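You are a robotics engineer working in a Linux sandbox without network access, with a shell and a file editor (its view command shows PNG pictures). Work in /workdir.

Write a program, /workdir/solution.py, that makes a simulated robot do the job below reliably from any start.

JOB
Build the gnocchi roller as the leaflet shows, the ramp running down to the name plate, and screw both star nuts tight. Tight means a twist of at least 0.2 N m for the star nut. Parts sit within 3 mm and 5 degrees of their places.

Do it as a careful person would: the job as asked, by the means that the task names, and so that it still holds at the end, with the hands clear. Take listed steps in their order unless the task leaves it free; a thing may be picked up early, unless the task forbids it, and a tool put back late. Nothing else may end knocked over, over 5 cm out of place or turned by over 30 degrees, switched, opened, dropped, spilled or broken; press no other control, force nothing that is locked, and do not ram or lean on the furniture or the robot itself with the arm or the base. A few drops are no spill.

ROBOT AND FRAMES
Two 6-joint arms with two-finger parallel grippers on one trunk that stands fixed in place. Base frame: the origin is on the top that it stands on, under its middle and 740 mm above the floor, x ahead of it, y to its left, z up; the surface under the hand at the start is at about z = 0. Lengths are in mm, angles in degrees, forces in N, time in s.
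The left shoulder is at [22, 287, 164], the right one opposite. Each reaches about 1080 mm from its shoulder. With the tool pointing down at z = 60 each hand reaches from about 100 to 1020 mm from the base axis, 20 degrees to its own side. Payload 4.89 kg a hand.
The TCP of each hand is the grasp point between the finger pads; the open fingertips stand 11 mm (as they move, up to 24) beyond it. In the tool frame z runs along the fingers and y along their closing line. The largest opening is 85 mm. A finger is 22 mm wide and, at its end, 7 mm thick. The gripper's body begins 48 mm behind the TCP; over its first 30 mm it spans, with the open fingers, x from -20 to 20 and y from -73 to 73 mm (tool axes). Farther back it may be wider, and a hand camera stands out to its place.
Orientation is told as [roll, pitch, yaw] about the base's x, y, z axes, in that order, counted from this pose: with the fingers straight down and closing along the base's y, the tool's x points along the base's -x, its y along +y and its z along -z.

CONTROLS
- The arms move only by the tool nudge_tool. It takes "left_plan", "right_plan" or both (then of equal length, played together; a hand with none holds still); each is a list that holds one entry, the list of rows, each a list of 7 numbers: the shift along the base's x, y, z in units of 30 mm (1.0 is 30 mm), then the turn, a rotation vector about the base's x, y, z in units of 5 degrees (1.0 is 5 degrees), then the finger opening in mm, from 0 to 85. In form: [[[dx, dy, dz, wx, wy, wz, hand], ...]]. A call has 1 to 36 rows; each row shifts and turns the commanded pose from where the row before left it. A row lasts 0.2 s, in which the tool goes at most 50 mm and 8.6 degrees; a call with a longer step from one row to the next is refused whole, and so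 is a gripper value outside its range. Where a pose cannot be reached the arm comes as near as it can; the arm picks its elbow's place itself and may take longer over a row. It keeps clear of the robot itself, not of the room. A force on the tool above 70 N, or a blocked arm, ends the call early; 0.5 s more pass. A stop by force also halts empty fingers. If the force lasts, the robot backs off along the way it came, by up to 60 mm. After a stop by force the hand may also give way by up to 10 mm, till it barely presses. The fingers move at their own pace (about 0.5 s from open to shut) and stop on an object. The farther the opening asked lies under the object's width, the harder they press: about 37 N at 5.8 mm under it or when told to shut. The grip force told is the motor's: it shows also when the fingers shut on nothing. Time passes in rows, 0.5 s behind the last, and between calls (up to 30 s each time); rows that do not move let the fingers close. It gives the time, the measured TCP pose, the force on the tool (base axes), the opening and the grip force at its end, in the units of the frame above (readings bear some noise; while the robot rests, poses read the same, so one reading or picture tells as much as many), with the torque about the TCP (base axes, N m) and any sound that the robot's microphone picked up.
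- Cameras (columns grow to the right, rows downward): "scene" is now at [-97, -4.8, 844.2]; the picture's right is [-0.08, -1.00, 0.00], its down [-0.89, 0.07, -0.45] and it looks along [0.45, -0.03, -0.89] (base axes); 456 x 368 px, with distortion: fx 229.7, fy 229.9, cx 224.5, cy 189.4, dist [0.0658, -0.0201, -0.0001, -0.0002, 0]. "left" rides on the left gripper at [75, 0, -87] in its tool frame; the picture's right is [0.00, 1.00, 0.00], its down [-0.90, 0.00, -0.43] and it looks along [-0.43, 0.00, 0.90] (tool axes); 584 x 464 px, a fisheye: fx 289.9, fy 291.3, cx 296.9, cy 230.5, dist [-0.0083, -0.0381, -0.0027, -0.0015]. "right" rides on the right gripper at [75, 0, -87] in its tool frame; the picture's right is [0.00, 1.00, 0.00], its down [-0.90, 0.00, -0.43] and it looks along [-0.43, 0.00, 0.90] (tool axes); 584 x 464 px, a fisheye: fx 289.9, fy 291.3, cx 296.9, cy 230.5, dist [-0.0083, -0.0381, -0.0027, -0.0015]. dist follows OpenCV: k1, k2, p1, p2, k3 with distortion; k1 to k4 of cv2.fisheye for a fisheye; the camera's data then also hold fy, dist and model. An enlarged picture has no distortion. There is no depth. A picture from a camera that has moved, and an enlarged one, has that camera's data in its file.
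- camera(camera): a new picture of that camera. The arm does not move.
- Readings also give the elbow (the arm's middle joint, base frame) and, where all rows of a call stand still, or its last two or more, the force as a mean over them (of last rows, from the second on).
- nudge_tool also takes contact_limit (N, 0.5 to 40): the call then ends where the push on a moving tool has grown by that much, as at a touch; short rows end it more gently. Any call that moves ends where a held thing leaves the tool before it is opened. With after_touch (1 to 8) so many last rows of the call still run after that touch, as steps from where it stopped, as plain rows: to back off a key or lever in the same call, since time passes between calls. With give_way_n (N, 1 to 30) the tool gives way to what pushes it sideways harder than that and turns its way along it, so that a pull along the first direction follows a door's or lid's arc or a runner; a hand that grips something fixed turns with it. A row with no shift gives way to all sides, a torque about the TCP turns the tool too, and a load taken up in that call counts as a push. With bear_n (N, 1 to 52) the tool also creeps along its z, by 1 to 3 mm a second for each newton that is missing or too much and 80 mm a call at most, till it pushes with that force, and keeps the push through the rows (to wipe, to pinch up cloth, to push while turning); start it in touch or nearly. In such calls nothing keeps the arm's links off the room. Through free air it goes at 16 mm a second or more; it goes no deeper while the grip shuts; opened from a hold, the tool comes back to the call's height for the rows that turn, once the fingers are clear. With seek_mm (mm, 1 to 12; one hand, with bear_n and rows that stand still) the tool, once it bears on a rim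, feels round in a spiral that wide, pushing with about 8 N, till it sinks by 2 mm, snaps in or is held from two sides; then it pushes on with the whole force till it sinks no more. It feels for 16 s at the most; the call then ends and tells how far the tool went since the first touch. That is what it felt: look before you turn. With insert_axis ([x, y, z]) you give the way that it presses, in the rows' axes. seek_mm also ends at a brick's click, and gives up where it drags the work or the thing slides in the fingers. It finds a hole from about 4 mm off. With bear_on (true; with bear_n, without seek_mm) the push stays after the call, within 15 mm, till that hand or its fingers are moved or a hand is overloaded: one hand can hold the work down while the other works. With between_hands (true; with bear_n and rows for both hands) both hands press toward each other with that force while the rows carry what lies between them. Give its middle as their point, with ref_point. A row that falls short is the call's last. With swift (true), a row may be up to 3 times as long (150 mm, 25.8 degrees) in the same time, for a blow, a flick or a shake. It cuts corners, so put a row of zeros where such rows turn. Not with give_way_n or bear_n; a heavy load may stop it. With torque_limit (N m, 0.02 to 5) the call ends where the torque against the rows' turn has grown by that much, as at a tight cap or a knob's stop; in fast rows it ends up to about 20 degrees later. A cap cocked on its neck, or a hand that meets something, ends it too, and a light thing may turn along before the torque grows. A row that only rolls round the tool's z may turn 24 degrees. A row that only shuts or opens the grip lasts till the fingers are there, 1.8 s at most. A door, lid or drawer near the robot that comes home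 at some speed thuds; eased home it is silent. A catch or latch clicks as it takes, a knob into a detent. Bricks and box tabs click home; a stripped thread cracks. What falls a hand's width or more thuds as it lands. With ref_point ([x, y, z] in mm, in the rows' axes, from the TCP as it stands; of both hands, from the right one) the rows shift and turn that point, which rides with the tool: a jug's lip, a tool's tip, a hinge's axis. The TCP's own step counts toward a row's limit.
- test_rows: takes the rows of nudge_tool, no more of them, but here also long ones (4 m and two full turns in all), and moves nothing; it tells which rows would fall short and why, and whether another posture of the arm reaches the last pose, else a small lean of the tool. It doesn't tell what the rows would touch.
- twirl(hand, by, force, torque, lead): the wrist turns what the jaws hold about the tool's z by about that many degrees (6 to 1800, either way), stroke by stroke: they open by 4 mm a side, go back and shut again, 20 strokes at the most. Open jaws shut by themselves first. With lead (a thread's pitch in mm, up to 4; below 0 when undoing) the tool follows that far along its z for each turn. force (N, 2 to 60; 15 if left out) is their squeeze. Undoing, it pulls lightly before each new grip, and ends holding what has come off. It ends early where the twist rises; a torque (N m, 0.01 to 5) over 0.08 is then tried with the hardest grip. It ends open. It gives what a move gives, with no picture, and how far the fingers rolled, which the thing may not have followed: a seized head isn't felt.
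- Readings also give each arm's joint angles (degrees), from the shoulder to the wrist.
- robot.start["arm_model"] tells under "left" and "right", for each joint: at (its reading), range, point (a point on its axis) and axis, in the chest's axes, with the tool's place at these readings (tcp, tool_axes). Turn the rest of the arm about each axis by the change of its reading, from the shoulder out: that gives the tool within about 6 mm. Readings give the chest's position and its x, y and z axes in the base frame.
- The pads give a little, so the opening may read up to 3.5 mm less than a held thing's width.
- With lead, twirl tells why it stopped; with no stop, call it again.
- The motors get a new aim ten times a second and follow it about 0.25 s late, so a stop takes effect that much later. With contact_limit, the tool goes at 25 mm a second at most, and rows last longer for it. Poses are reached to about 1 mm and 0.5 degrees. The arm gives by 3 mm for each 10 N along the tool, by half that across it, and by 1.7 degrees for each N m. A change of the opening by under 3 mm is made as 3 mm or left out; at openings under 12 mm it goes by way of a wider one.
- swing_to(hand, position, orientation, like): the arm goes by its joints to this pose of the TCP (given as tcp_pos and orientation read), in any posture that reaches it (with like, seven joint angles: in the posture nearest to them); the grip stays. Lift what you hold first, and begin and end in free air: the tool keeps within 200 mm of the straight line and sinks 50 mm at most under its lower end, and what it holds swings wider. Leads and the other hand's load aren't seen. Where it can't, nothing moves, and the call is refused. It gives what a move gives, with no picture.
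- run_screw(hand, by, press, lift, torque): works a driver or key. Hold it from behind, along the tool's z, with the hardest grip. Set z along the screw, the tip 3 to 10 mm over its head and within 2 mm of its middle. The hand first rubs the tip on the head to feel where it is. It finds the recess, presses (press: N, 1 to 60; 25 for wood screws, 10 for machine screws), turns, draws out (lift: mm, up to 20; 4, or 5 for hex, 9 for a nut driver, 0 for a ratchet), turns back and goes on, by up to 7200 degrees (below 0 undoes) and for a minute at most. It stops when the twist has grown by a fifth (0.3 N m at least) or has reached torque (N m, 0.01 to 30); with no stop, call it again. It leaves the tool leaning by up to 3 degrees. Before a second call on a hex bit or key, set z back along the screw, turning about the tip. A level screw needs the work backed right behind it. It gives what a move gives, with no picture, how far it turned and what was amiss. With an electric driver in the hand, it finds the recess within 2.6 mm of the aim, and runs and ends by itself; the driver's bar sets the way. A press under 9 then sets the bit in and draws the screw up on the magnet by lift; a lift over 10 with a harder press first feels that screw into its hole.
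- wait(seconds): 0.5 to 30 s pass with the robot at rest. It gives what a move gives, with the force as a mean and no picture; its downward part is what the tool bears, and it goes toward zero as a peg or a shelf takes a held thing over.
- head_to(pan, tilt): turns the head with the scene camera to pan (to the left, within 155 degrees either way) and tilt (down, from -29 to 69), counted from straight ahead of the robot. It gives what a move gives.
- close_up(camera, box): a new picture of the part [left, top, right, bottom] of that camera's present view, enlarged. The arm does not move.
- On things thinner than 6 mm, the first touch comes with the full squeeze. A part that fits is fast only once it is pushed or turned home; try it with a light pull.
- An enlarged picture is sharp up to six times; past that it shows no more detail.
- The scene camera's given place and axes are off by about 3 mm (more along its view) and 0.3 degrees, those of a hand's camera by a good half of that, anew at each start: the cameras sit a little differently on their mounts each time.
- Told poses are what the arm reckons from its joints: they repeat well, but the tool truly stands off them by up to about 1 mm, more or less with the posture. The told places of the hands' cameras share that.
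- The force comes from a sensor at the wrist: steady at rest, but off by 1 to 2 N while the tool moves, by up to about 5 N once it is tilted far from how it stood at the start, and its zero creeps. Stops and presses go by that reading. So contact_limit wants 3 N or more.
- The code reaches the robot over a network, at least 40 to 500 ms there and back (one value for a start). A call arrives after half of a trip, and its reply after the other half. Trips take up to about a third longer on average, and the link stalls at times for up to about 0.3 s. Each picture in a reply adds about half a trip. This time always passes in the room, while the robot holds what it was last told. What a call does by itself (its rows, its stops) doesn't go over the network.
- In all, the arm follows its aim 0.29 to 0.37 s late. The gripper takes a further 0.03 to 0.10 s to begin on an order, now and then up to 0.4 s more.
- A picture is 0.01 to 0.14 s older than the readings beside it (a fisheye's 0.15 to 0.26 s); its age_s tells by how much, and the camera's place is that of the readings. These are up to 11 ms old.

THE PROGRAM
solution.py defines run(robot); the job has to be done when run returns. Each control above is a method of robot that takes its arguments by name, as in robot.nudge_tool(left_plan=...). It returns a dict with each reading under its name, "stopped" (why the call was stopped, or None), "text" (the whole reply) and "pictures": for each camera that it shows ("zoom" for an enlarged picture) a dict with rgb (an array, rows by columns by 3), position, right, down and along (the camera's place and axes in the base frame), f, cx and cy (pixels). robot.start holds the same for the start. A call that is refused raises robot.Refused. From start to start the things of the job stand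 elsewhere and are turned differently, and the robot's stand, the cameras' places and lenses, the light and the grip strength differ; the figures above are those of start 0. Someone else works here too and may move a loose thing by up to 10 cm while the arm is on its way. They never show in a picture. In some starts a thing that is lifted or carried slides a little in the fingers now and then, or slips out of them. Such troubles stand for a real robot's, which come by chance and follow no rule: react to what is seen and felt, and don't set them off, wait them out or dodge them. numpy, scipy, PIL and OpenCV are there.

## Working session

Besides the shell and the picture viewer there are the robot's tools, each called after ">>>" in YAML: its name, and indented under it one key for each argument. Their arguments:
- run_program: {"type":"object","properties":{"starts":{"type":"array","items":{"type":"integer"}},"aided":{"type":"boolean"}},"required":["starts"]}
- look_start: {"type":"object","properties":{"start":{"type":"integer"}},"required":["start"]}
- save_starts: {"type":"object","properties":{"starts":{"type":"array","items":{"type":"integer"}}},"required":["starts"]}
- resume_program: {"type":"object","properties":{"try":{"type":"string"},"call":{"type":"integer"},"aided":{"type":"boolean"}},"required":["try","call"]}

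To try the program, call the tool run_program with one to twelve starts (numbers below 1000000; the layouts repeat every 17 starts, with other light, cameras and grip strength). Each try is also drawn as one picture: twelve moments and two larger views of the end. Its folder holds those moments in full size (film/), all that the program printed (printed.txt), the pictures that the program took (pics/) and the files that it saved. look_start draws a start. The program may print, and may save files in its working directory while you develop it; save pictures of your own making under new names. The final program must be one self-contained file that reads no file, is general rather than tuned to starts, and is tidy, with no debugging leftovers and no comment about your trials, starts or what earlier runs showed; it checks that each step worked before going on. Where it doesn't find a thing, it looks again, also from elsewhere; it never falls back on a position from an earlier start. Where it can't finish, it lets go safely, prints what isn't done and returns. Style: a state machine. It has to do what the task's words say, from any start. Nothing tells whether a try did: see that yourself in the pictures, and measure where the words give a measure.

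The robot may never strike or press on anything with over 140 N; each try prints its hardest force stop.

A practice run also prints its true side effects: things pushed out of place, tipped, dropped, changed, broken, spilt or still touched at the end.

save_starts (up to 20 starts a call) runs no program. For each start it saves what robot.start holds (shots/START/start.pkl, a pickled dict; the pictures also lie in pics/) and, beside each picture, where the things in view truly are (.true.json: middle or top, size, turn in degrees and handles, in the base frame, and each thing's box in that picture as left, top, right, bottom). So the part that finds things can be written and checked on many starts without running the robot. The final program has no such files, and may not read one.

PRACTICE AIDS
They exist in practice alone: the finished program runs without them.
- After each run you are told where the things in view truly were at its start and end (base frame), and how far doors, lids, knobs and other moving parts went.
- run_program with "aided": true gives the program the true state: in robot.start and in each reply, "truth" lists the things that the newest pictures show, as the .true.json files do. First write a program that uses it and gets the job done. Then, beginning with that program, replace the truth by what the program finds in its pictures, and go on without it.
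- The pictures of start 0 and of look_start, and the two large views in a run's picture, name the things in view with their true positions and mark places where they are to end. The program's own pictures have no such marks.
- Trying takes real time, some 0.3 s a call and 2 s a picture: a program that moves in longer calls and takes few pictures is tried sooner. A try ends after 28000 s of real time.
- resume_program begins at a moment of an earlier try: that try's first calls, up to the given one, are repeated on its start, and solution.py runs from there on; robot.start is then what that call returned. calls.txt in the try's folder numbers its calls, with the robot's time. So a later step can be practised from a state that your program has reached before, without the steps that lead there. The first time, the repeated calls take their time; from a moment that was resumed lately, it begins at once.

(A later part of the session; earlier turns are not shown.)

View /workdir/view/a.png

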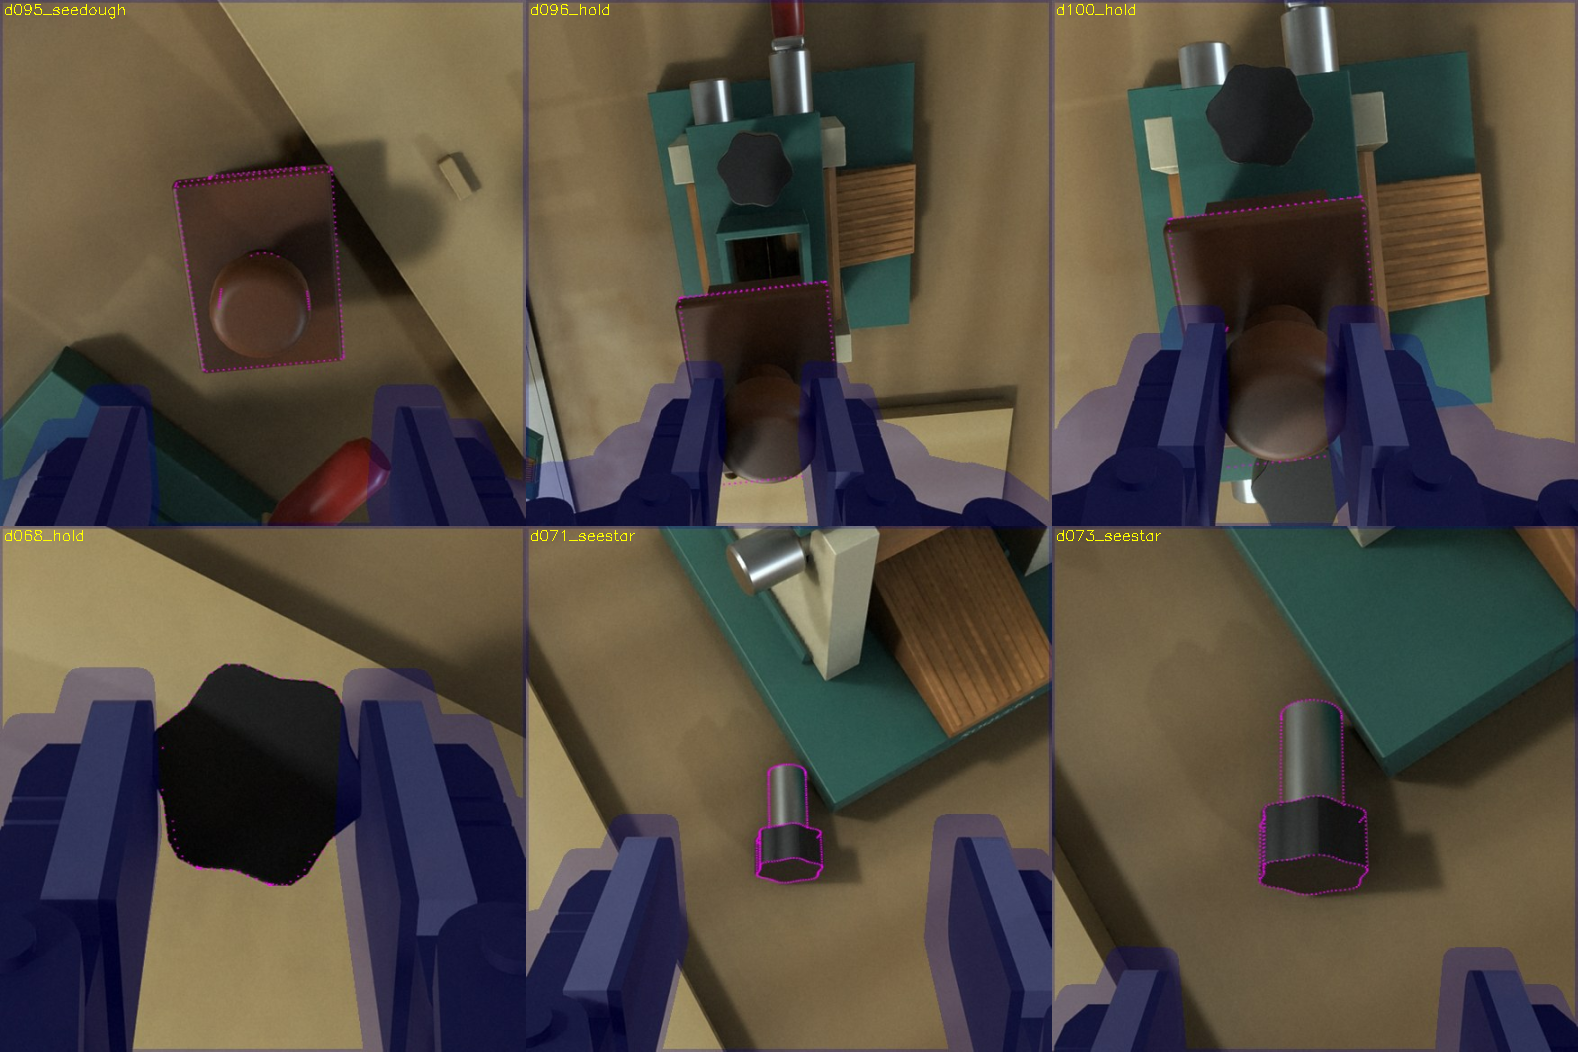

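```bash
cd /workdir; wc -l src/*.py dev/*; cat src/a_geom.py src/b_shapes.py
```

```text
    288 src/a_geom.py
    124 src/b_shapes.py
    126 src/c_arm.py
    308 src/d_view.py
    138 src/e_hand.py
    132 src/f_kinds.py
    230 src/g_world.py
    202 src/h_plan.py
    515 src/i_job.py
   4829 dev/col.pkl
     22 dev/common.py
     11 dev/dbg.py
     80 dev/dimfit.py
     29 dev/ex1.py
     33 dev/ex2.py
     26 dev/ex3.py
      3 dev/lg.sh
     58 dev/lib0.py
     87 dev/log.py
     12 dev/meas.py
     93 dev/mech.py
      3 dev/mk.sh
     15 dev/mont.py
     49 dev/pmodels.py
     11 dev/t_arm.py
     50 dev/t_col.py
     13 dev/t_find.py
     12 dev/t_mast.py
     31 dev/t_plan.py
     29 dev/t_reach.py
     32 dev/truths.pkl
   7591 total
"""Builds the gnocchi roller: ramp, side frames, rollers, hopper, star nuts and dough pusher.

Parts are found by matching solid models to the camera pictures. Each part is measured in the
fingers and against the base before it is set in. A state machine takes the leaflet's steps.
Lengths are in mm, angles in degrees, forces in N; poses are 4 x 4 matrices in the base frame.
"""
import collections
import copy
import enum
import functools
import heapq
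import itertools
from dataclasses import dataclass, field

import cv2
import numpy as np
from scipy.spatial import ConvexHull, cKDTree
from scipy.spatial.transform import Rotation


# ---------------------------------------------------------------- poses

UP = np.array([0.0, 0.0, 1.0])


def shift(x=0.0, y=0.0, z=0.0):
    pose = np.eye(4)
    pose[:3, 3] = x, y, z
    return pose


def turn(vector):
    pose = np.eye(4)
    pose[:3, :3] = Rotation.from_rotvec(vector, degrees=True).as_matrix()
    return pose


def rot_x(angle):
    return turn([angle, 0, 0])


def rot_y(angle):
    return turn([0, angle, 0])


def rot_z(angle):
    return turn([0, 0, angle])


def inv(pose):
    out = np.eye(4)
    out[:3, :3] = pose[:3, :3].T
    out[:3, 3] = -pose[:3, :3].T @ pose[:3, 3]
    return out


def apply(pose, points):
    return np.asarray(points, float) @ pose[:3, :3].T + pose[:3, 3]


def unit(vectors):
    vectors = np.asarray(vectors, float)
    return vectors / (np.linalg.norm(vectors, axis=-1, keepdims=True) + 1e-12)


def rotvec(pose):
    return Rotation.from_matrix(pose[:3, :3]).as_rotvec(degrees=True)


def twist(six):
    """The small motion with shift six[:3] and rotation vector six[3:]."""
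    return shift(*six[:3]) @ turn(six[3:])


def untwist(pose):
    return np.r_[pose[:3, 3], rotvec(pose)]


def heading(vector):
    return float(np.degrees(np.arctan2(vector[1], vector[0])))


def angle_between(a, b):
    return float(np.degrees(np.arccos(np.clip(unit(a) @ unit(b), -1, 1))))


def aligning(a, b):
    """The shortest turn that takes direction a to direction b."""
    return turn(unit(np.cross(a, b)) * angle_between(a, b))


def lifted(pose, height):
    return shift(z=height) @ pose


def backed(pose, distance):
    """A tool pose, drawn back along the fingers."""
    return pose @ shift(z=-distance)


def between(a, b):
    """The distance and the angle from one pose to another."""
    return np.linalg.norm(a[:3, 3] - b[:3, 3]), np.linalg.norm(rotvec(inv(a) @ b))


def levelled(pose):
    """The pose of something that stands flat on the table."""
    return shift(*pose[:2, 3]) @ rot_z(heading(pose[:2, 0]))


# ---------------------------------------------------------------- solid models

def circle(radius, count=24):
    angles = np.arange(count) * 2 * np.pi / count
    return radius * np.c_[np.cos(angles), np.sin(angles)]


def rectangle(x, y):
    return np.array([[-x, -y], [x, -y], [x, y], [-x, y]], float)


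def lattice(half_x, half_y, step):
    """Points (x, y, 0) that cover a rectangle round the origin, row by row."""
    xs, ys = (np.arange(-(half // step), half // step + 1) * step for half in (half_x, half_y))
    return np.stack(np.meshgrid(xs, ys, [0.0], indexing="ij"), -1).reshape(-1, 3)


def level(outline, z):
    return np.c_[outline, np.full(len(outline), float(z))]


Solid = collections.namedtuple("Solid", "normals offsets middle radius corners")


class Hulls:
    """A set of convex solids, for lines of sight and for clearances."""

    def __init__(self, solids=()):
        self.solids = list(solids)

    def add(self, corners):
        planes = ConvexHull(corners).equations
        planes = planes[np.unique(planes.round(4), axis=0, return_index=True)[1]]
        middle = (corners.min(0) + corners.max(0)) / 2
        radius = np.linalg.norm(corners - middle, axis=1).max()
        self.solids.append(Solid(planes[:, :3], planes[:, 3], middle, radius, corners))

    def moved(self, pose):
        out = Hulls()
        for normals, offsets, middle, radius, corners in self.solids:
            normals = normals @ pose[:3, :3].T
            out.solids.append(Solid(normals, offsets - normals @ pose[:3, 3], apply(pose, middle), radius,
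                                    apply(pose, corners)))
        return out

    def __add__(self, other):
        return Hulls(self.solids + other.solids)

    def hides(self, points, eye, margin=-0.2):
        """Which points are hidden from the eye."""
        hidden = np.zeros(len(points), bool)
        sight = eye - points
        length = np.einsum("ij,ij->i", sight, sight)
        for normals, offsets, middle, radius, _ in self.solids:
            share = np.clip(np.einsum("ij,ij->i", middle - points, sight) / length, 0, 1)
            miss = np.linalg.norm(points + share[:, None] * sight - middle, axis=1)
            near = np.flatnonzero((miss < radius + abs(margin)) & ~hidden)
            if len(near):
                height = points[near] @ normals.T + offsets - margin
                slope = sight[near] @ normals.T
                slope[np.abs(slope) < 1e-9] = 1e-9
                cross = -height / slope
                enter = np.where(slope < 0, cross, 0).max(1).clip(0)
                leave = np.where(slope > 0, cross, 1).min(1).clip(None, 1)
                hidden[near] = enter < leave
        return hidden

    def distance(self, points, reach=30.0):
        """Each point's distance to the nearest solid, up to reach and never overrated; below 0 inside."""
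        gap = np.full(len(points), reach)
        x, y, z = np.ascontiguousarray(points.T)
        low, high = points.min(0) - reach, points.max(0) + reach
        for solid in self.solids:
            a, b = solid.corners.min(0), solid.corners.max(0)
            if np.all(a < high) and np.all(b > low):
                a, b = a - reach, b + reach
                near = np.flatnonzero((z < b[2]) & (z > a[2]) & (x < b[0]) & (x > a[0]) & (y < b[1]) & (y > a[1]))
                if len(near):
                    gap[near] = np.minimum(gap[near], (points[near] @ solid.normals.T + solid.offsets).max(1))
        return gap


class Shape:
    """A rigid thing: its edges for matching, its skin for colours, its hulls for clearances."""

    def __init__(self):
        self.hulls = Hulls()
        self.lines = []
        self.faces = []

    def line(self, a, b, sides=None):
        """An edge; with the two faces' normals it shows only where it is the outline."""
        self.lines.append(np.r_[a, b, np.zeros(6) if sides is None else np.r_[sides[0], sides[1]]])

    def loop(self, corners):
        for a, b in zip(corners, np.roll(corners, -1, 0)):
            self.line(a, b)

    def loft(self, low, high, colour, place=np.eye(4), smooth=False, rims=(True, True), solid=True):
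        """The body between two anticlockwise outlines."""
        low, high = apply(place, low), apply(place, high)
        next_low, next_high = np.roll(low, -1, 0), np.roll(high, -1, 0)
        normals = unit(np.cross(next_low - low + next_high - high, high - low + next_high - next_low))
        for i in range(len(low)):
            self.line(low[i], high[i], (normals[i - 1], normals[i]) if smooth else None)
        for outline, shown in zip((low, high), rims):
            if shown:
                self.loop(outline)
        if solid:
            self.hulls.add(np.r_[low, high])
            for i in range(len(low)):
                self.faces.append((low[i], next_low[i], next_high[i], high[i], colour))
            for outline in (low[::-1], high):
                middle = outline.mean(0)
                self.faces += [(a, b, middle, middle, colour) for a, b in zip(outline, np.roll(outline, -1, 0))]

    def prism(self, outline, z0, z1, colour, place=np.eye(4), **options):
        self.loft(level(outline, z0), level(outline, z1), colour, place, **options)

    def core(self, outline, z0, z1, colour, place=np.eye(4)):
        """A convex piece of a body whose edges are drawn apart."""
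        count = len(self.lines)
        self.prism(outline, z0, z1, colour, place)
        del self.lines[count:]

    def cone(self, r0, r1, z0, z1, colour, place=np.eye(4), rims=(True, True)):
        self.loft(level(circle(r0), z0), level(circle(r1), z1), colour, place, smooth=True, rims=rims)

    def bore(self, radius, x, y, z):
        self.loop(level(circle(radius, 16) + [x, y], z))

    def finish(self, spacing=1.6, skin_spacing=4.0):
        lines = np.array(self.lines)
        lengths = np.linalg.norm(lines[:, 3:6] - lines[:, :3], axis=1)
        counts = np.maximum(1, np.round(lengths / spacing)).astype(int)
        self.edge_line = np.repeat(np.arange(len(lines)), counts)
        self.edge_share = np.concatenate([(np.arange(n) + 0.5) / n for n in counts])
        picked = lines[self.edge_line]
        self.edge_points = picked[:, :3] + self.edge_share[:, None] * (picked[:, 3:6] - picked[:, :3])
        self.edge_ways = unit(picked[:, 3:6] - picked[:, :3])
        self.edge_sides = picked[:, 6:].reshape(-1, 2, 3)
        self.edge_lengths = (lengths / counts)[self.edge_line]
        quads = np.array([face[:4] for face in self.faces])
        areas = np.cross(quads[:, 2] - quads[:, 0], quads[:, 3] - quads[:, 1]) / 2
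        total = np.cumsum(np.linalg.norm(areas, axis=1))
        count = int(total[-1] / skin_spacing ** 2)
        which = np.searchsorted(total, (np.arange(count) + 0.5) * total[-1] / count)
        u, v = (np.arange(count) * 0.7549 % 1)[:, None], (np.arange(count) * 0.5698 % 1)[:, None]
        a, b, c, d = quads[which].transpose(1, 0, 2)
        v = np.where(np.all(c == d, axis=1, keepdims=True), 1 - np.sqrt(v), v)
        points = (a + u * (b - a)) * (1 - v) + (d + u * (c - d)) * v
        normals = unit(areas[which])
        outside = self.hulls.distance(points + 0.3 * normals) > 0
        self.skin_points, self.skin_normals = points[outside], normals[outside]
        self.skin_colours = np.array([face[4] for face in self.faces])[which][outside]
        self.points = np.r_[self.skin_points, self.edge_points[~self.edge_sides.any(axis=(1, 2))]]
        self.corners = quads.reshape(-1, 3)
        self.corners = self.corners[ConvexHull(self.corners).vertices]
        self.middle = (self.corners.min(0) + self.corners.max(0)) / 2
        self.radius = np.linalg.norm(self.corners - self.middle, axis=1).max()
        return self

    def carrying(self, other, place):
        """This shape with another on it, which takes up room and hides some of it."""
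        both = copy.copy(self)
        both.hulls = self.hulls + other.hulls.moved(place)
        both.points = np.r_[self.points, apply(place, other.points)]
        return both

    def edges_seen(self, eye):
        """Indices of the edge points that show from an eye given in the shape's own frame."""
        facing = np.einsum("ijk,ik->ij", self.edge_sides, eye - self.edge_points)
        shown = np.flatnonzero(facing[:, 0] * facing[:, 1] <= 0)
        return shown[~self.hulls.hides(self.edge_points[shown], eye)]

    def skin_seen(self, eye):
        shown = np.flatnonzero(np.einsum("ij,ij->i", self.skin_normals, unit(eye - self.skin_points)) > 0.25)
        return shown[~self.hulls.hides(self.skin_points[shown], eye)]


# ---------------------------------------------------------------- the things of the job

ALONG_X = rot_y(90)
SIDEWAYS = np.array([[0, 0, 1, 0], [1, 0, 0, 0], [0, 1, 0, 0], [0, 0, 0, 1.0]])
BOARD_TOP, BASE_TOP, ROD_TOP = 16.0, 20.0, 121.0
ROD_X, ROD_Y, SLOT_Y = 49.0, 15.0, 18.5


def base_shape():
    """The name plate is on the side toward -y."""
    shape = Shape()
    shape.prism(rectangle(80, 75), 0, BASE_TOP, "teal")
    for y in (5, -45):
        shape.bore(4.75, 0, y, BASE_TOP)
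    for side in (-1, 1):
        place = shift(side * ROD_X, ROD_Y)
        shape.cone(3, 3, BASE_TOP, 106, "steel", place, rims=(False, True))
        shape.cone(3, 3, 106, ROD_TOP - 1, "steel", place, rims=(False, False))
        shape.cone(3, 2, ROD_TOP - 1, ROD_TOP, "steel", place, rims=(False, True))
        for x in (-11, 11):
            shape.prism(rectangle(2, 34) + [x, 0], BASE_TOP, BASE_TOP + 3, "teal", place)
    return shape.finish()


def ramp_shape():
    """The low end is toward -y; the pegs hang under z = 0."""
    shape = Shape()
    shape.prism(np.array([(-55, 0), (55, 0), (55, 36), (39, 36), (-55, 8.0)]), -27, 27, "wood", SIDEWAYS)
    for y in (-25, 25):
        shape.cone(4, 4, -12, 0, "steel", shift(y=y), rims=(True, False))
    return shape.finish()


def frame_shape():
    shape = Shape()
    near, far = SLOT_Y - 5.6, SLOT_Y + 5.6
    half = [(45, 0), (38, 85), (far + 2.3, 85), (far, 81), (far, 60), (near, 60), (near, 81), (near - 2.3, 85)]
    outline = np.array(half + [(-y, z) for y, z in half[::-1]], float)
    shape.prism(outline, -8, 8, "cream", SIDEWAYS, solid=False)
    shape.core(np.array([(-45, 0), (45, 0), (40, 60), (-40, 60.0)]), -8, 8, "cream", SIDEWAYS)
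    shape.core(np.r_[[(-near, 59), (near, 59)], outline[6:10]], -8, 8, "cream", SIDEWAYS)
    for place in (SIDEWAYS, rot_z(180) @ SIDEWAYS):
        shape.core(np.r_[[(far, 59), (40, 59)], outline[1:4]], -8, 8, "cream", place)
    shape.bore(3.75, 0, 0, 85)
    return shape.finish()


def roller_shape(crank):
    """The axle runs along x; a crank sits at its +x end and hangs toward -z."""
    shape = Shape()
    shape.cone(17.8, 17.8, -39, 39, "wood", ALONG_X)
    for place, end in ((ALONG_X, 88 if crank else 81), (rot_z(180) @ ALONG_X, 81)):
        shape.cone(5, 5, 39, 60.6, "steel", place, rims=(False, False))
        shape.cone(8.9, 8.9, 60.6, end, "steel", place)
    if crank:
        shape.prism(rectangle(6, 29) + [0, -22.6], 88, 93, "steel", SIDEWAYS)
        place = shift(z=-45.2) @ ALONG_X
        shape.cone(6, 8, 94, 99, "red", place, rims=(False, False))
        shape.cone(8, 8, 99, 128, "red", place, rims=(False, False))
        shape.cone(8, 5.5, 128, 132, "red", place, rims=(False, True))
    return shape.finish()


def hopper_shape():
    shape = Shape()
    for low, high, outer in ((0, 5, rectangle(63.9, 27.9)), (5, 34, rectangle(25.4, 18.4))):
        inner = rectangle(22, 15)
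        shape.prism(outer, low, high, "teal", solid=False)
        for i in range(4):
            shape.core(np.array([outer[i - 1], outer[i], inner[i], inner[i - 1]]), low, high, "teal")
    for z in (0, 34):
        shape.loop(level(rectangle(22, 15), z))
    for x, z in itertools.product((-ROD_X, ROD_X), (0, 5)):
        shape.bore(4.5, x, 0, z)
    return shape.finish()


def nut_shape():
    shape = Shape()
    shape.cone(7.5, 7.5, 0, 28, "steel", rims=(True, False))
    ring = circle(1, 36)
    star = ring * (12.15 + 0.95 * np.cos(6 * np.arctan2(ring[:, 1], ring[:, 0])))[:, None]
    shape.prism(star, 28, 42, "black", smooth=True, solid=False)
    shape.core(circle(11.3), 28, 42, "black")
    return shape.finish(spacing=1.0, skin_spacing=2.5)


def pusher_shape():
    shape = Shape()
    shape.loft(level(rectangle(19, 12), 0), level(rectangle(21, 14), 3), "brown", rims=(True, True))
    shape.prism(rectangle(21, 14), 3, 29, "brown", rims=(False, False))
    shape.prism(rectangle(27, 20), 29, 33.8, "brown")
    shape.cone(7.2, 7.2, 33.8, 41, "brown", rims=(True, False))
    for r0, r1, z0, z1 in ((7.2, 11, 41, 45), (11, 11, 45, 57.5), (11, 8.5, 57.5, 60.2)):
        shape.cone(r0, r1, z0, z1, "brown", rims=(False, False))
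    return shape.finish(skin_spacing=3.0)


def board_shape(pegs=()):
    shape = Shape()
    shape.prism(rectangle(110, 135), 0, BOARD_TOP, "board")
    for x, y in pegs:
        shape.core(circle(3, 8) + [x, y], BOARD_TOP, 38, "board")
    return shape.finish(spacing=4.0, skin_spacing=10.0)


def leaflet_shape():
    """A card that leans toward +y on a foot with two struts."""
    shape = Shape()
    shape.prism(np.array([(-97, 3), (-93, 1), (59, 262), (55, 265.0)]), -210, 210, "paper", SIDEWAYS)
    shape.prism(rectangle(210, 95) + [0, 3], 0, 4, "paper", rims=(False, True))
    for x in (-126, 126):
        shape.core(np.array([(-88, 4), (88, 4), (20, 190.0)]), x - 2, x + 2, "paper", SIDEWAYS)
    return shape.finish(spacing=6.0, skin_spacing=12.0)


def mast_shape():
    shape = Shape()
    shape.cone(52, 52, 0, 20, "black")
    shape.prism(rectangle(45, 26) + [22, 0], 20, 200, "black")
    shape.loft(level(circle(24, 12), 150), level(circle(24, 12) - [140, 0], 760), "black", smooth=True)
    return shape.finish(spacing=15.0, skin_spacing=15.0)
```

```bash
cd /workdir; cat src/c_arm.py src/d_view.py
```

```text
# ---------------------------------------------------------------- the robot's own shape

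HANDS = ("left", "right")
DOWNWARD = rot_y(180)
WIDEST = 85.0
CAMERA_PLACE = np.array([75.0, 0.0, -87.0])
CAMERA_TILT = 25.5


def knuckle(gap):
    """Angle of a finger's inner link, and y and z of its far joint in the tool frame."""
    y = gap / 2 + 7.2
    angle = np.arcsin((y - 12.7) / 57.15)
    return angle, y, 57.15 * np.cos(angle) - 76.5


def fingertip(gap):
    """How far the fingertips stand beyond the TCP."""
    return knuckle(gap)[2] + 43.9


def link_outline(a, b, radius):
    points = np.r_[circle(radius, 8) + a, circle(radius, 8) + b]
    return points[ConvexHull(points).vertices]


@functools.cache
def gripper_shape(gap):
    """The gripper in the tool frame, at an opening in whole mm."""
    shape = Shape()
    angle, y, z = knuckle(gap)
    swing = np.radians(34.8) - angle
    upper, lower = (30.6 + 31.5 * np.cos(swing), -83 + 31.5 * np.sin(swing)), (y + 16.5, z - 6)
    for place in (SIDEWAYS, rot_z(180) @ SIDEWAYS):
        shape.prism(rectangle(3.5, 18.75) + [gap / 2 + 3.5, z + 25.15], -11, 11, "black", place)
        shape.prism(rectangle(3, 18.5) + [gap / 2 + 10, z + 19], -8.5, 8.5, "black", place)
        for a, b, half in (((y, z), lower, 15), ((12.7, -76.5), (y, z), 19.5), (upper, lower, 15),
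                           ((30.6, -83), upper, 7)):
            shape.prism(link_outline(a, b, 6.6), -half, half, "black", place)
    shape.prism(np.array([(-37, -103), (37, -103), (41, -78), (17, -48), (-17, -48), (-41, -78.0)]),
                -19, 19, "black", SIDEWAYS)
    shape.prism(circle(38, 12), -160, -95, "black")
    shape.prism(rectangle(13, 16) + [-43, 0], -120, -82, "black")
    shape.in_view = Hulls(shape.hulls.solids)
    shape.prism(rectangle(13, 13), -26, 0, "black", shift(*CAMERA_PLACE) @ rot_y(-CAMERA_TILT))
    shape.prism(rectangle(22, 6) + [-32, 0], -18, -6, "black", shift(*CAMERA_PLACE) @ rot_y(-CAMERA_TILT))
    shape.finish(spacing=5.0, skin_spacing=7.0)
    return shape


def straight(start, end, step, step_angle, long_way=False):
    """Tool poses along a straight move, both ends included."""
    swing = rotvec(aligning(start[:3, 2], end[:3, 2]))
    spin = rotvec(inv(turn(swing) @ start) @ end)[2]
    spin -= 360 * np.sign(spin) * long_way
    count = int(max(np.linalg.norm(end[:3, 3] - start[:3, 3]) / step,
                    np.hypot(np.linalg.norm(swing), spin) / step_angle)) + 1
    shares = np.linspace(0, 1, count + 1)[:, None]
    poses = np.tile(np.eye(4), (count + 1, 1, 1))
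    poses[:, :3, :3] = (Rotation.from_rotvec(shares * swing, degrees=True).as_matrix() @ start[:3, :3]
                        @ Rotation.from_rotvec(shares * UP * spin, degrees=True).as_matrix())
    poses[:, :3, 3] = start[:3, 3] + shares * (end[:3, 3] - start[:3, 3])
    return poses


class Arm:
    """Where an arm's links lie for a pose of its tool, in the posture that the arm starts in."""

    wrist, hand = 100.0, 242.0

    def __init__(self, model, chest):
        points = np.array(model["point"]) + chest
        across = np.array(model["axis"][1])
        self.root = points[0]
        self.upper, self.fore = (np.linalg.norm(np.cross(points[b] - points[a], across)) for a, b in ((1, 3), (3, 4)))
        self.offset = (points[6] - points[0]) @ across
        self.ranges = np.array(model["range"])

    def posture(self, poses):
        """For each tool pose: whether it is in reach, the wrist's roll, and the links as (from, to, radius)."""
        along = poses[:, :3, 2]
        centre = poses[:, :3, 3] - self.hand * along
        out = centre - self.root
        flat = np.hypot(out[:, 0], out[:, 1])
        bearing = np.arctan2(out[:, 1], out[:, 0]) - np.arcsin(np.clip(self.offset / flat, -1, 1))
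        ahead = np.c_[np.cos(bearing), np.sin(bearing), 0 * bearing]
        across = np.cross(UP, ahead)
        stub = unit(np.cross(along, across))
        wrist = centre - self.wrist * stub
        x, z = np.einsum("ij,ij->i", wrist - self.root, ahead), wrist[:, 2] - self.root[2]
        span = np.hypot(x, z)
        bend = np.arccos(np.clip((span ** 2 - self.upper ** 2 - self.fore ** 2) / (2 * self.upper * self.fore), -1, 1))
        lean = np.arctan2(x, z) - np.arctan2(self.fore * np.sin(bend), self.upper + self.fore * np.cos(bend))
        pitch = np.degrees(lean + bend - np.arctan2(-stub[:, 2], np.einsum("ij,ij->i", stub, ahead)))
        roll = np.degrees(np.arctan2(np.einsum("ij,ij->i", poses[:, :3, 0], np.cross(along, stub)),
                                     -np.einsum("ij,ij->i", poses[:, :3, 0], stub)))
        fine = (flat > abs(self.offset) + 40) & (np.abs(np.einsum("ij,ij->i", along, across)) < 0.93)
        for joint, angle, spare in ((1, np.degrees(lean), 20), (3, np.degrees(bend), 12), (4, pitch, 10), (6, roll, 12)):
            fine &= (angle > self.ranges[joint, 0] + spare) & (angle < self.ranges[joint, 1] - spare)
        side = np.sign(self.offset) * across
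        root = np.tile(self.root, (len(poses), 1))
        elbow = root + self.upper * (np.sin(lean)[:, None] * ahead + np.cos(lean)[:, None] * UP)
        links = [(root + 38 * side, root + 158 * side, 60), (root + 138 * side, elbow + 138 * side, 50),
                 (elbow + 27 * side, elbow + 147 * side, 56), (elbow + 7 * side, wrist - 127 * side, 40),
                 (wrist - 147 * side, wrist, 42), (wrist - 10 * stub, centre, 42),
                 (centre - 20 * along, centre + 70 * along, 42)]
        return fine, roll, links

    def balls(self, poses):
        """Reach, roll, and the links as rows of balls: centres (pose, ball, 3) and radii."""
        fine, roll, links = self.posture(poses)
        centres, radii = [], []
        for a, b, radius in links:
            count = int(np.linalg.norm(b[0] - a[0]) / 25) + 2
            centres.append(a[:, None] + np.linspace(0, 1, count)[:, None] * (b - a)[:, None])
            radii += [radius] * count
        return fine, roll, np.concatenate(centres, 1), np.array(radii, float)

    def sweep(self, start, end, step, step_angle):
        """Tool poses along a straight move, rolling the way round that the wrist allows."""
        poses = straight(start, end, step, step_angle)
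        if np.abs(np.diff(self.posture(poses)[1])).max() > 180:
            return straight(start, end, step, step_angle, long_way=True)
        return poses


# ---------------------------------------------------------------- pictures

# Mean and spread of each paint's tint (against the table's) and brightness, as View.tint gives them.
PAINTS = {
    "table": ((0.0, 0.0, -0.35), (0.025, 0.04, 0.45)),
    "board": ((-0.045, -0.005, -0.1), (0.025, 0.04, 0.4)),
    "cream": ((-0.11, -0.12, 0.0), (0.04, 0.07, 0.45)),
    "paper": ((-0.19, -0.29, -0.05), (0.035, 0.05, 0.4)),
    "wood": ((0.16, 0.17, -0.5), (0.05, 0.09, 0.5)),
    "brown": ((0.22, -0.01, -1.05), (0.08, 0.11, 0.4)),
    "teal": ((-0.7, -0.26, -0.8), (0.17, 0.07, 0.6)),
    "black": ((-0.15, -0.24, -1.2), (0.08, 0.13, 0.3)),
    "red": ((0.8, -0.12, -0.8), (0.2, 0.1, 0.4)),
}
EDGE_BINS = 8
TABLE_MIDDLE, TABLE_REACH = np.array([380.0, 0.0, 0.0]), 620.0


def camera_pose(picture):
    pose = shift(*picture["position"])
    pose[:3, :3] = Rotation.from_matrix(np.c_[picture["right"], picture["down"], picture["along"]]).as_matrix()
    return pose


class Camera:
    """A camera's lens, how it truly sits against its told place, and the tint that the table has in it."""

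    def __init__(self, robot, name):
        self.robot, self.name = robot, name
        self.lens = robot.start["pictures"][name]
        self.correction = np.eye(4)
        self.table_tint = np.array([0.18, 0.33])

    def pixels(self, pose, points):
        """Where points lie in the plain, distorted picture taken from a pose."""
        local, k = apply(inv(pose), points), self.lens["dist"]
        flat = np.hypot(local[:, 0], local[:, 1]) + 1e-9
        if self.lens["model"] == "fisheye":
            off_axis = np.arctan2(flat, local[:, 2])
        else:
            off_axis = np.minimum(flat / np.maximum(local[:, 2], 1), 1.6)
        radius = off_axis * (1 + k[0] * off_axis ** 2 + k[1] * off_axis ** 4)
        return local[:, :2] * (radius / flat * self.lens["f"])[:, None] + [self.lens["cx"], self.lens["cy"]]

    def zoom(self, boxes):
        limits = np.tile(self.lens["rgb"].shape[1::-1], 2)
        boxes = np.clip(np.round(boxes), 0, limits).astype(int).tolist()
        return View([self.robot.close_up(camera=self.name, box=box)["pictures"]["zoom"] for box in boxes], self)

    def balance(self, view):
        """Takes the commonest tint near the expected one for the table's."""
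        points = TABLE_MIDDLE + lattice(200, 350, 8)
        tints = view.pick(view.tint, view.project(points[view.shows(points)]))[:, :2]
        for width in (3, 2, 1, 1, 1) * (len(tints) > 100):
            weights = np.exp(-np.square((tints - self.table_tint) / [0.04, 0.06] / width).sum(1))
            self.table_tint = np.average(tints, axis=0, weights=weights + 1e-9)


class View:
    """Enlarged pictures from one place of a camera, joined, with the robot's own body masked out."""

    def __init__(self, pictures, camera):
        self.camera, self.told = camera, camera_pose(pictures[0])
        self.correct(camera.correction)
        self.focal = max(picture["f"] for picture in pictures)
        spans = np.array([[(np.array(corner) - [p["cx"], p["cy"]]) / p["f"] * self.focal
                           for corner in ((0, 0), p["rgb"].shape[1::-1])] for p in pictures])
        self.centre = -spans[:, 0].min(0)
        self.size = np.round(spans[:, 1].max(0) + self.centre).astype(int)
        self.rgb = np.zeros((self.size[1], self.size[0], 3), np.uint8)
        self.open = np.zeros(self.rgb.shape[:2], np.uint8)
        for picture, span in zip(pictures, spans):
            scale = self.focal / picture["f"]
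            warp = np.c_[scale * np.eye(2), span[0] + self.centre]
            piece = cv2.warpAffine(picture["rgb"], warp, self.size, borderMode=cv2.BORDER_REPLICATE)
            covered = cv2.warpAffine(np.ones(picture["rgb"].shape[:2], np.uint8), warp, self.size) > 0
            shared = covered & (self.open > 0)
            if shared.sum() > 500:
                piece = cv2.convertScaleAbs(piece, alpha=self.rgb[shared].mean() / piece[shared].mean())
            self.rgb[covered], self.open[covered] = piece[covered], 1
        self.open = cv2.erode(self.open, np.ones((7, 7)), borderValue=0)
        self.tone = cv2.GaussianBlur(np.sqrt(self.rgb.astype(np.float32) + 4), (0, 0), 0.9)
        self.edge_cache = {}

    def correct(self, correction):
        self.pose = self.told @ correction
        self.eye = self.pose[:3, 3]

    def local(self, points):
        return (points - self.eye) @ self.pose[:3, :3]

    def project(self, points):
        local = self.local(points)
        return local[..., :2] / np.maximum(local[..., 2:], 1) * self.focal + self.centre

    def pick(self, image, pixels):
        """The image's values at these pixels, those of its border where they lie outside."""
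        column = (pixels[..., 0] + 0.5).astype(np.int32).clip(0, self.size[0] - 1)
        row = (pixels[..., 1] + 0.5).astype(np.int32).clip(0, self.size[1] - 1)
        return image[row, column]

    def shows(self, points):
        return self.pick(self.open, self.project(points)) > 0

    def mask(self, corner_sets, margin):
        """Masks out convex bodies, each given by its corners."""
        for corners in corner_sets:
            depth = self.local(corners)[:, 2]
            if depth.min() > 5:
                outline = cv2.convexHull(self.project(corners).clip(-2e4, 2e4).astype(np.int32))
                cv2.fillConvexPoly(self.open, outline, 0)
                cv2.polylines(self.open, [outline], True, 0, int(2 * margin * self.focal / depth.mean()) + 3)

    def without(self, corner_sets):
        """This view with more bodies masked out."""
        other = copy.copy(self)
        other.open, other.paints = self.open.copy(), self.paints
        other.mask(corner_sets, 0.5)
        return other

    def tint(self):
        """Red against green and green against blue, as logarithms, and the brightness likewise."""
        light = 2 * np.log(cv2.GaussianBlur(self.tone, (0, 0), 0.8))
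        brightness = light.mean(2)
        brightness -= np.percentile(brightness[self.open > 0], 80) if self.open.any() else 0
        return np.dstack([light[..., 0] - light[..., 1], light[..., 1] - light[..., 2], brightness])

    def paints(self):
        """For each paint, how likely each pixel shows it."""
        tint = self.tint - np.float32([*self.camera.table_tint, 0])
        odds = {name: (1 + np.square((tint - np.float32(mean)) / np.float32(spread)) @ np.float32([1 / 6] * 3)) ** -4.5
                / np.float32(np.prod(spread)) for name, (mean, spread) in PAINTS.items()}
        total = sum(odds.values()) + 0.3
        paints = {name: value / total for name, value in odds.items()}
        paints["cream"] = paints["cream"] + paints["paper"] * (self.rgb[..., :2].min(2) > 225)
        return paints

    def edge_maps(self, spread):
        """For each direction, how clear an edge lies within so many pixels of each pixel."""
        if not self.edge_cache:
            dx, dy = (cv2.Sobel(self.tone, cv2.CV_32F, *order, scale=1 / 8) for order in ((1, 0), (0, 1)))
            a, b = (dx * dx - dy * dy).sum(2), 2 * (dx * dy).sum(2)
            strength = np.sqrt(np.hypot(a, b))
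            clear = np.clip((strength - 0.04 - 2 * np.median(strength)) / 0.25, 0, 1)
            self.edge_cache[0] = np.array([clear * np.clip((a * np.cos(angle) + b * np.sin(angle)) / (
                strength ** 2 + 1e-9) * 4 - 2.4, 0, 1) * 255 for angle in np.float32(
                    np.arange(EDGE_BINS) * 2 * np.pi / EDGE_BINS)], np.uint8)
        if spread not in self.edge_cache:
            size = (2 * spread + 1,) * 2
            self.edge_cache[spread] = np.array([cv2.blur(cv2.dilate(layer, np.ones(size)), size)
                                                for layer in self.edge_cache[0]])
        return self.edge_cache[spread]


# ---------------------------------------------------------------- fitting a model to a picture

@dataclass
class Sighting:
    """A fitted pose: what share of the model is in view, and what shares of the edges and of the colours
    in view the picture bears out."""
    pose: np.ndarray
    seen: float
    edges: float
    colour: float

    @property
    def merit(self):
        return (0.7 * self.edges + 0.3 * self.colour) * min(1.0, 0.6 + self.seen)


def unhidden(points, view, others):
    return view.shows(points) & ~others.hides(points + 1.5 * unit(view.eye - points), view.eye, 0.3)


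def edges_in_view(shape, pose, view, others):
    shown = shape.edges_seen(apply(inv(pose), view.eye))
    return shown[unhidden(apply(pose, shape.edge_points[shown]), view, others)]


def match_edges(shape, shown, pose, view, reach):
    """For model edge points: the way across the edge, how far the picture's edge lies that way (within
    reach), how clear it is, the length that each point stands for, and the size of a pixel there."""
    points = apply(pose, shape.edge_points[shown])
    sight = points - view.eye
    across = np.cross(unit(sight), shape.edge_ways[shown] @ pose[:3, :3].T)
    lengths = shape.edge_lengths[shown] * np.linalg.norm(across, axis=1)
    across = unit(across)
    pixels = view.project(points)
    tangents = unit(view.project(points + 0.1 * np.cross(across, unit(sight))) - pixels)
    normals = np.c_[-tangents[:, 1], tangents[:, 0]]
    gain = np.einsum("ij,ij->i", view.project(points + 0.1 * across) - pixels, normals) / 0.1
    normals *= np.sign(gain)[:, None]
    pixel = 1 / np.maximum(np.abs(gain), 1e-3)
    span = max(reach / np.median(pixel), 2.0)
    steps = np.arange(-np.ceil(span) - 1, np.ceil(span) + 1.5)
    grid = (pixels[:, None] + steps[:, None] * normals[:, None]).astype(np.float32)
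    profile = sum(cv2.remap(view.tone, grid + np.float32(k * tangents[:, None]), None, cv2.INTER_LINEAR,
                            borderMode=cv2.BORDER_REPLICATE) for k in (-3, -1.5, 0, 1.5, 3)) / 5
    slope = np.linalg.norm(np.diff(profile, axis=1), axis=2)
    steps = steps[:-1] + 0.5
    peaks = (slope[:, 1:-1] >= slope[:, :-2]) & (slope[:, 1:-1] > slope[:, 2:])
    merit = peaks * np.sqrt(np.clip(slope[:, 1:-1] - 0.06, 0, 0.6)) * np.exp(-(steps[1:-1] / span) ** 2)
    best, rows = merit.argmax(1) + 1, np.arange(len(points))
    before, peak, after = slope[rows, best - 1], slope[rows, best], slope[rows, best + 1]
    offsets = steps[best] + 0.5 * (before - after) / np.minimum(before - 2 * peak + after, -1e-6)
    clear = (merit.max(1) > 0) * np.clip((peak - 0.08) / 0.2, 0, 1)
    return points, across, np.clip(offsets, -span - 1, span + 1) * pixel, clear, lengths, pixel


def edge_equations(shape, shown, pose, view, reach, frame):
    """Normal equations for a small motion of the shape, taken in the given frame."""
    points, across, offsets, clear, lengths, pixel = match_edges(shape, shown, pose, view, reach)
    ways = across @ frame[:3, :3]
    rows = np.c_[ways, np.radians(np.cross(apply(inv(frame), points), ways))]
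    spread = 0.3 * reach + 0.3 * pixel
    weights = clear * lengths / 4 / (spread ** 2 + pixel ** 2 / 4) / (1 + (offsets / spread) ** 2) ** 1.5
    return rows.T @ (rows * weights[:, None]), rows.T @ (weights * offsets)


def fit(shape, pose, view, others, slack, axes=np.eye(4), reaches=(5, 3, 2, 1.2, 0.8, 0.6)):
    """Moves a pose till the shape's edges lie on those in the picture. Slack tells how unsure the pose is,
    as shifts along and turns about the given axes, through the shape's middle."""
    frame = shift(*apply(pose, shape.middle) - axes[:3, 3]) @ axes
    stiffness = 1 / np.square(slack)
    start, moved, shown, shown_at = pose, np.zeros(6), None, None
    for reach in np.repeat(reaches, 2):
        if shown is None or np.abs(moved - shown_at).max() > 2:
            shown, shown_at = edges_in_view(shape, pose, view, others), moved
        if len(shown) < 8:
            break
        matrix, vector = edge_equations(shape, shown, pose, view, reach, frame @ shift(*moved[:3]))
        step = np.linalg.solve(matrix + np.diag(stiffness), vector - stiffness * moved)
        moved = untwist(shift(*moved[:3] + step[:3]) @ turn(step[3:]) @ turn(moved[3:]))
        pose = frame @ twist(moved) @ inv(frame) @ start
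    return judge(shape, pose, view, others)


def calibrate(views, shape, pose, others, camera_slack, slack):
    """Finds how a camera truly sits, together with the pose of a thing that its views show."""
    stiffness, moved = 1 / np.square(np.r_[camera_slack, slack]), np.zeros(12)
    for view in views:
        moved[:6] = untwist(inv(view.told) @ view.pose)
    for reach in np.repeat((6, 4, 3, 2, 1.2, 0.8, 0.6), 2):
        matrix, vector = np.diag(stiffness), -stiffness * moved
        placed = pose @ twist(moved[6:])
        for view in views:
            view.correct(twist(moved[:6]))
            link, shown = inv(view.pose) @ placed, edges_in_view(shape, placed, view, others)
            chain = np.c_[-np.eye(6), np.array([untwist(link @ twist(axis / 100) @ inv(link)) * 100
                                                for axis in np.eye(6)]).T]
            if len(shown) >= 8:
                weights, pulls = edge_equations(shape, shown, placed, view, reach, view.pose)
                matrix, vector = matrix + chain.T @ weights @ chain, vector + chain.T @ pulls
        moved = moved + np.linalg.solve(matrix, vector)
    for view in views:
        view.correct(twist(moved[:6]))
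    return twist(moved[:6]), pose @ twist(moved[6:])


def judge(shape, pose, view, others):
    """How well the picture bears out a pose."""
    eye = apply(inv(pose), view.eye)
    facing = shape.edges_seen(eye)
    shown = facing[unhidden(apply(pose, shape.edge_points[facing]), view, others)]
    if len(shown) < 8:
        return Sighting(pose, 0.0, 0.0, 0.0)
    _, _, offsets, clear, lengths, pixel = match_edges(shape, shown, pose, view, 0.8)
    edges = np.average(clear * np.exp(-(offsets / (0.45 + 0.7 * pixel)) ** 2), weights=lengths + 1e-6)
    skin = shape.skin_seen(eye)
    skin = skin[(shape.skin_colours[skin] != "steel") & unhidden(apply(pose, shape.skin_points[skin]), view, others)]
    colours = paint_at(view, shape.skin_colours[skin], view.project(apply(pose, shape.skin_points[skin])))
    return Sighting(pose, len(shown) / len(facing), edges, colours.mean() if len(skin) else 0.0)


def paint_at(view, colours, pixels):
    """How well these pixels (..., point, 2) show the colours that the points should have."""
    values = np.zeros(pixels.shape[:-1], np.float32)
    for colour in set(colours):
        values[..., colours == colour] = view.pick(view.paints[colour], pixels[..., colours == colour, :])
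    return values


def some(indices, count):
    return indices[(np.arange(min(count, len(indices))) * 0.6180339 % 1 * len(indices)).astype(int)]


def rate_shifts(shape, pose, shifts, view, others, step):
    """A rough merit for each shift of a pose; step is the distance between neighbouring shifts."""
    middle = shift(*np.median(shifts, axis=0)) @ pose
    eye = apply(inv(middle), view.eye)
    edges = some(edges_in_view(shape, middle, view, others), 90)
    skin = shape.skin_seen(eye)
    skin = some(skin[shape.skin_colours[skin] != "steel"], 60)
    skin = skin[unhidden(apply(middle, shape.skin_points[skin]), view, others)]
    if len(edges) < 12 or len(skin) < 6:
        return np.zeros(len(shifts))
    points = apply(middle, shape.edge_points[edges])
    ways = view.project(points + shape.edge_ways[edges] @ pose[:3, :3].T) - view.project(points)
    bins = np.round((np.arctan2(ways[:, 1], ways[:, 0]) / np.pi + 0.5) * EDGE_BINS).astype(int) % EDGE_BINS
    maps = view.edge_maps(int(np.clip(0.5 * step * view.focal / np.linalg.norm(eye - shape.middle), 1, 8)))
    pixels = view.project(apply(pose, shape.edge_points[edges]) + shifts[:, None]).round().astype(np.int32)
    clear = maps[bins, pixels[..., 1].clip(0, view.size[1] - 1), pixels[..., 0].clip(0, view.size[0] - 1)]
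    colours = paint_at(view, shape.skin_colours[skin], view.project(apply(pose, shape.skin_points[skin]) + shifts[:, None]))
    return 0.6 / 255 * np.average(clear, axis=1, weights=np.hypot(*ways.T)) + 0.4 * colours.mean(1)
```

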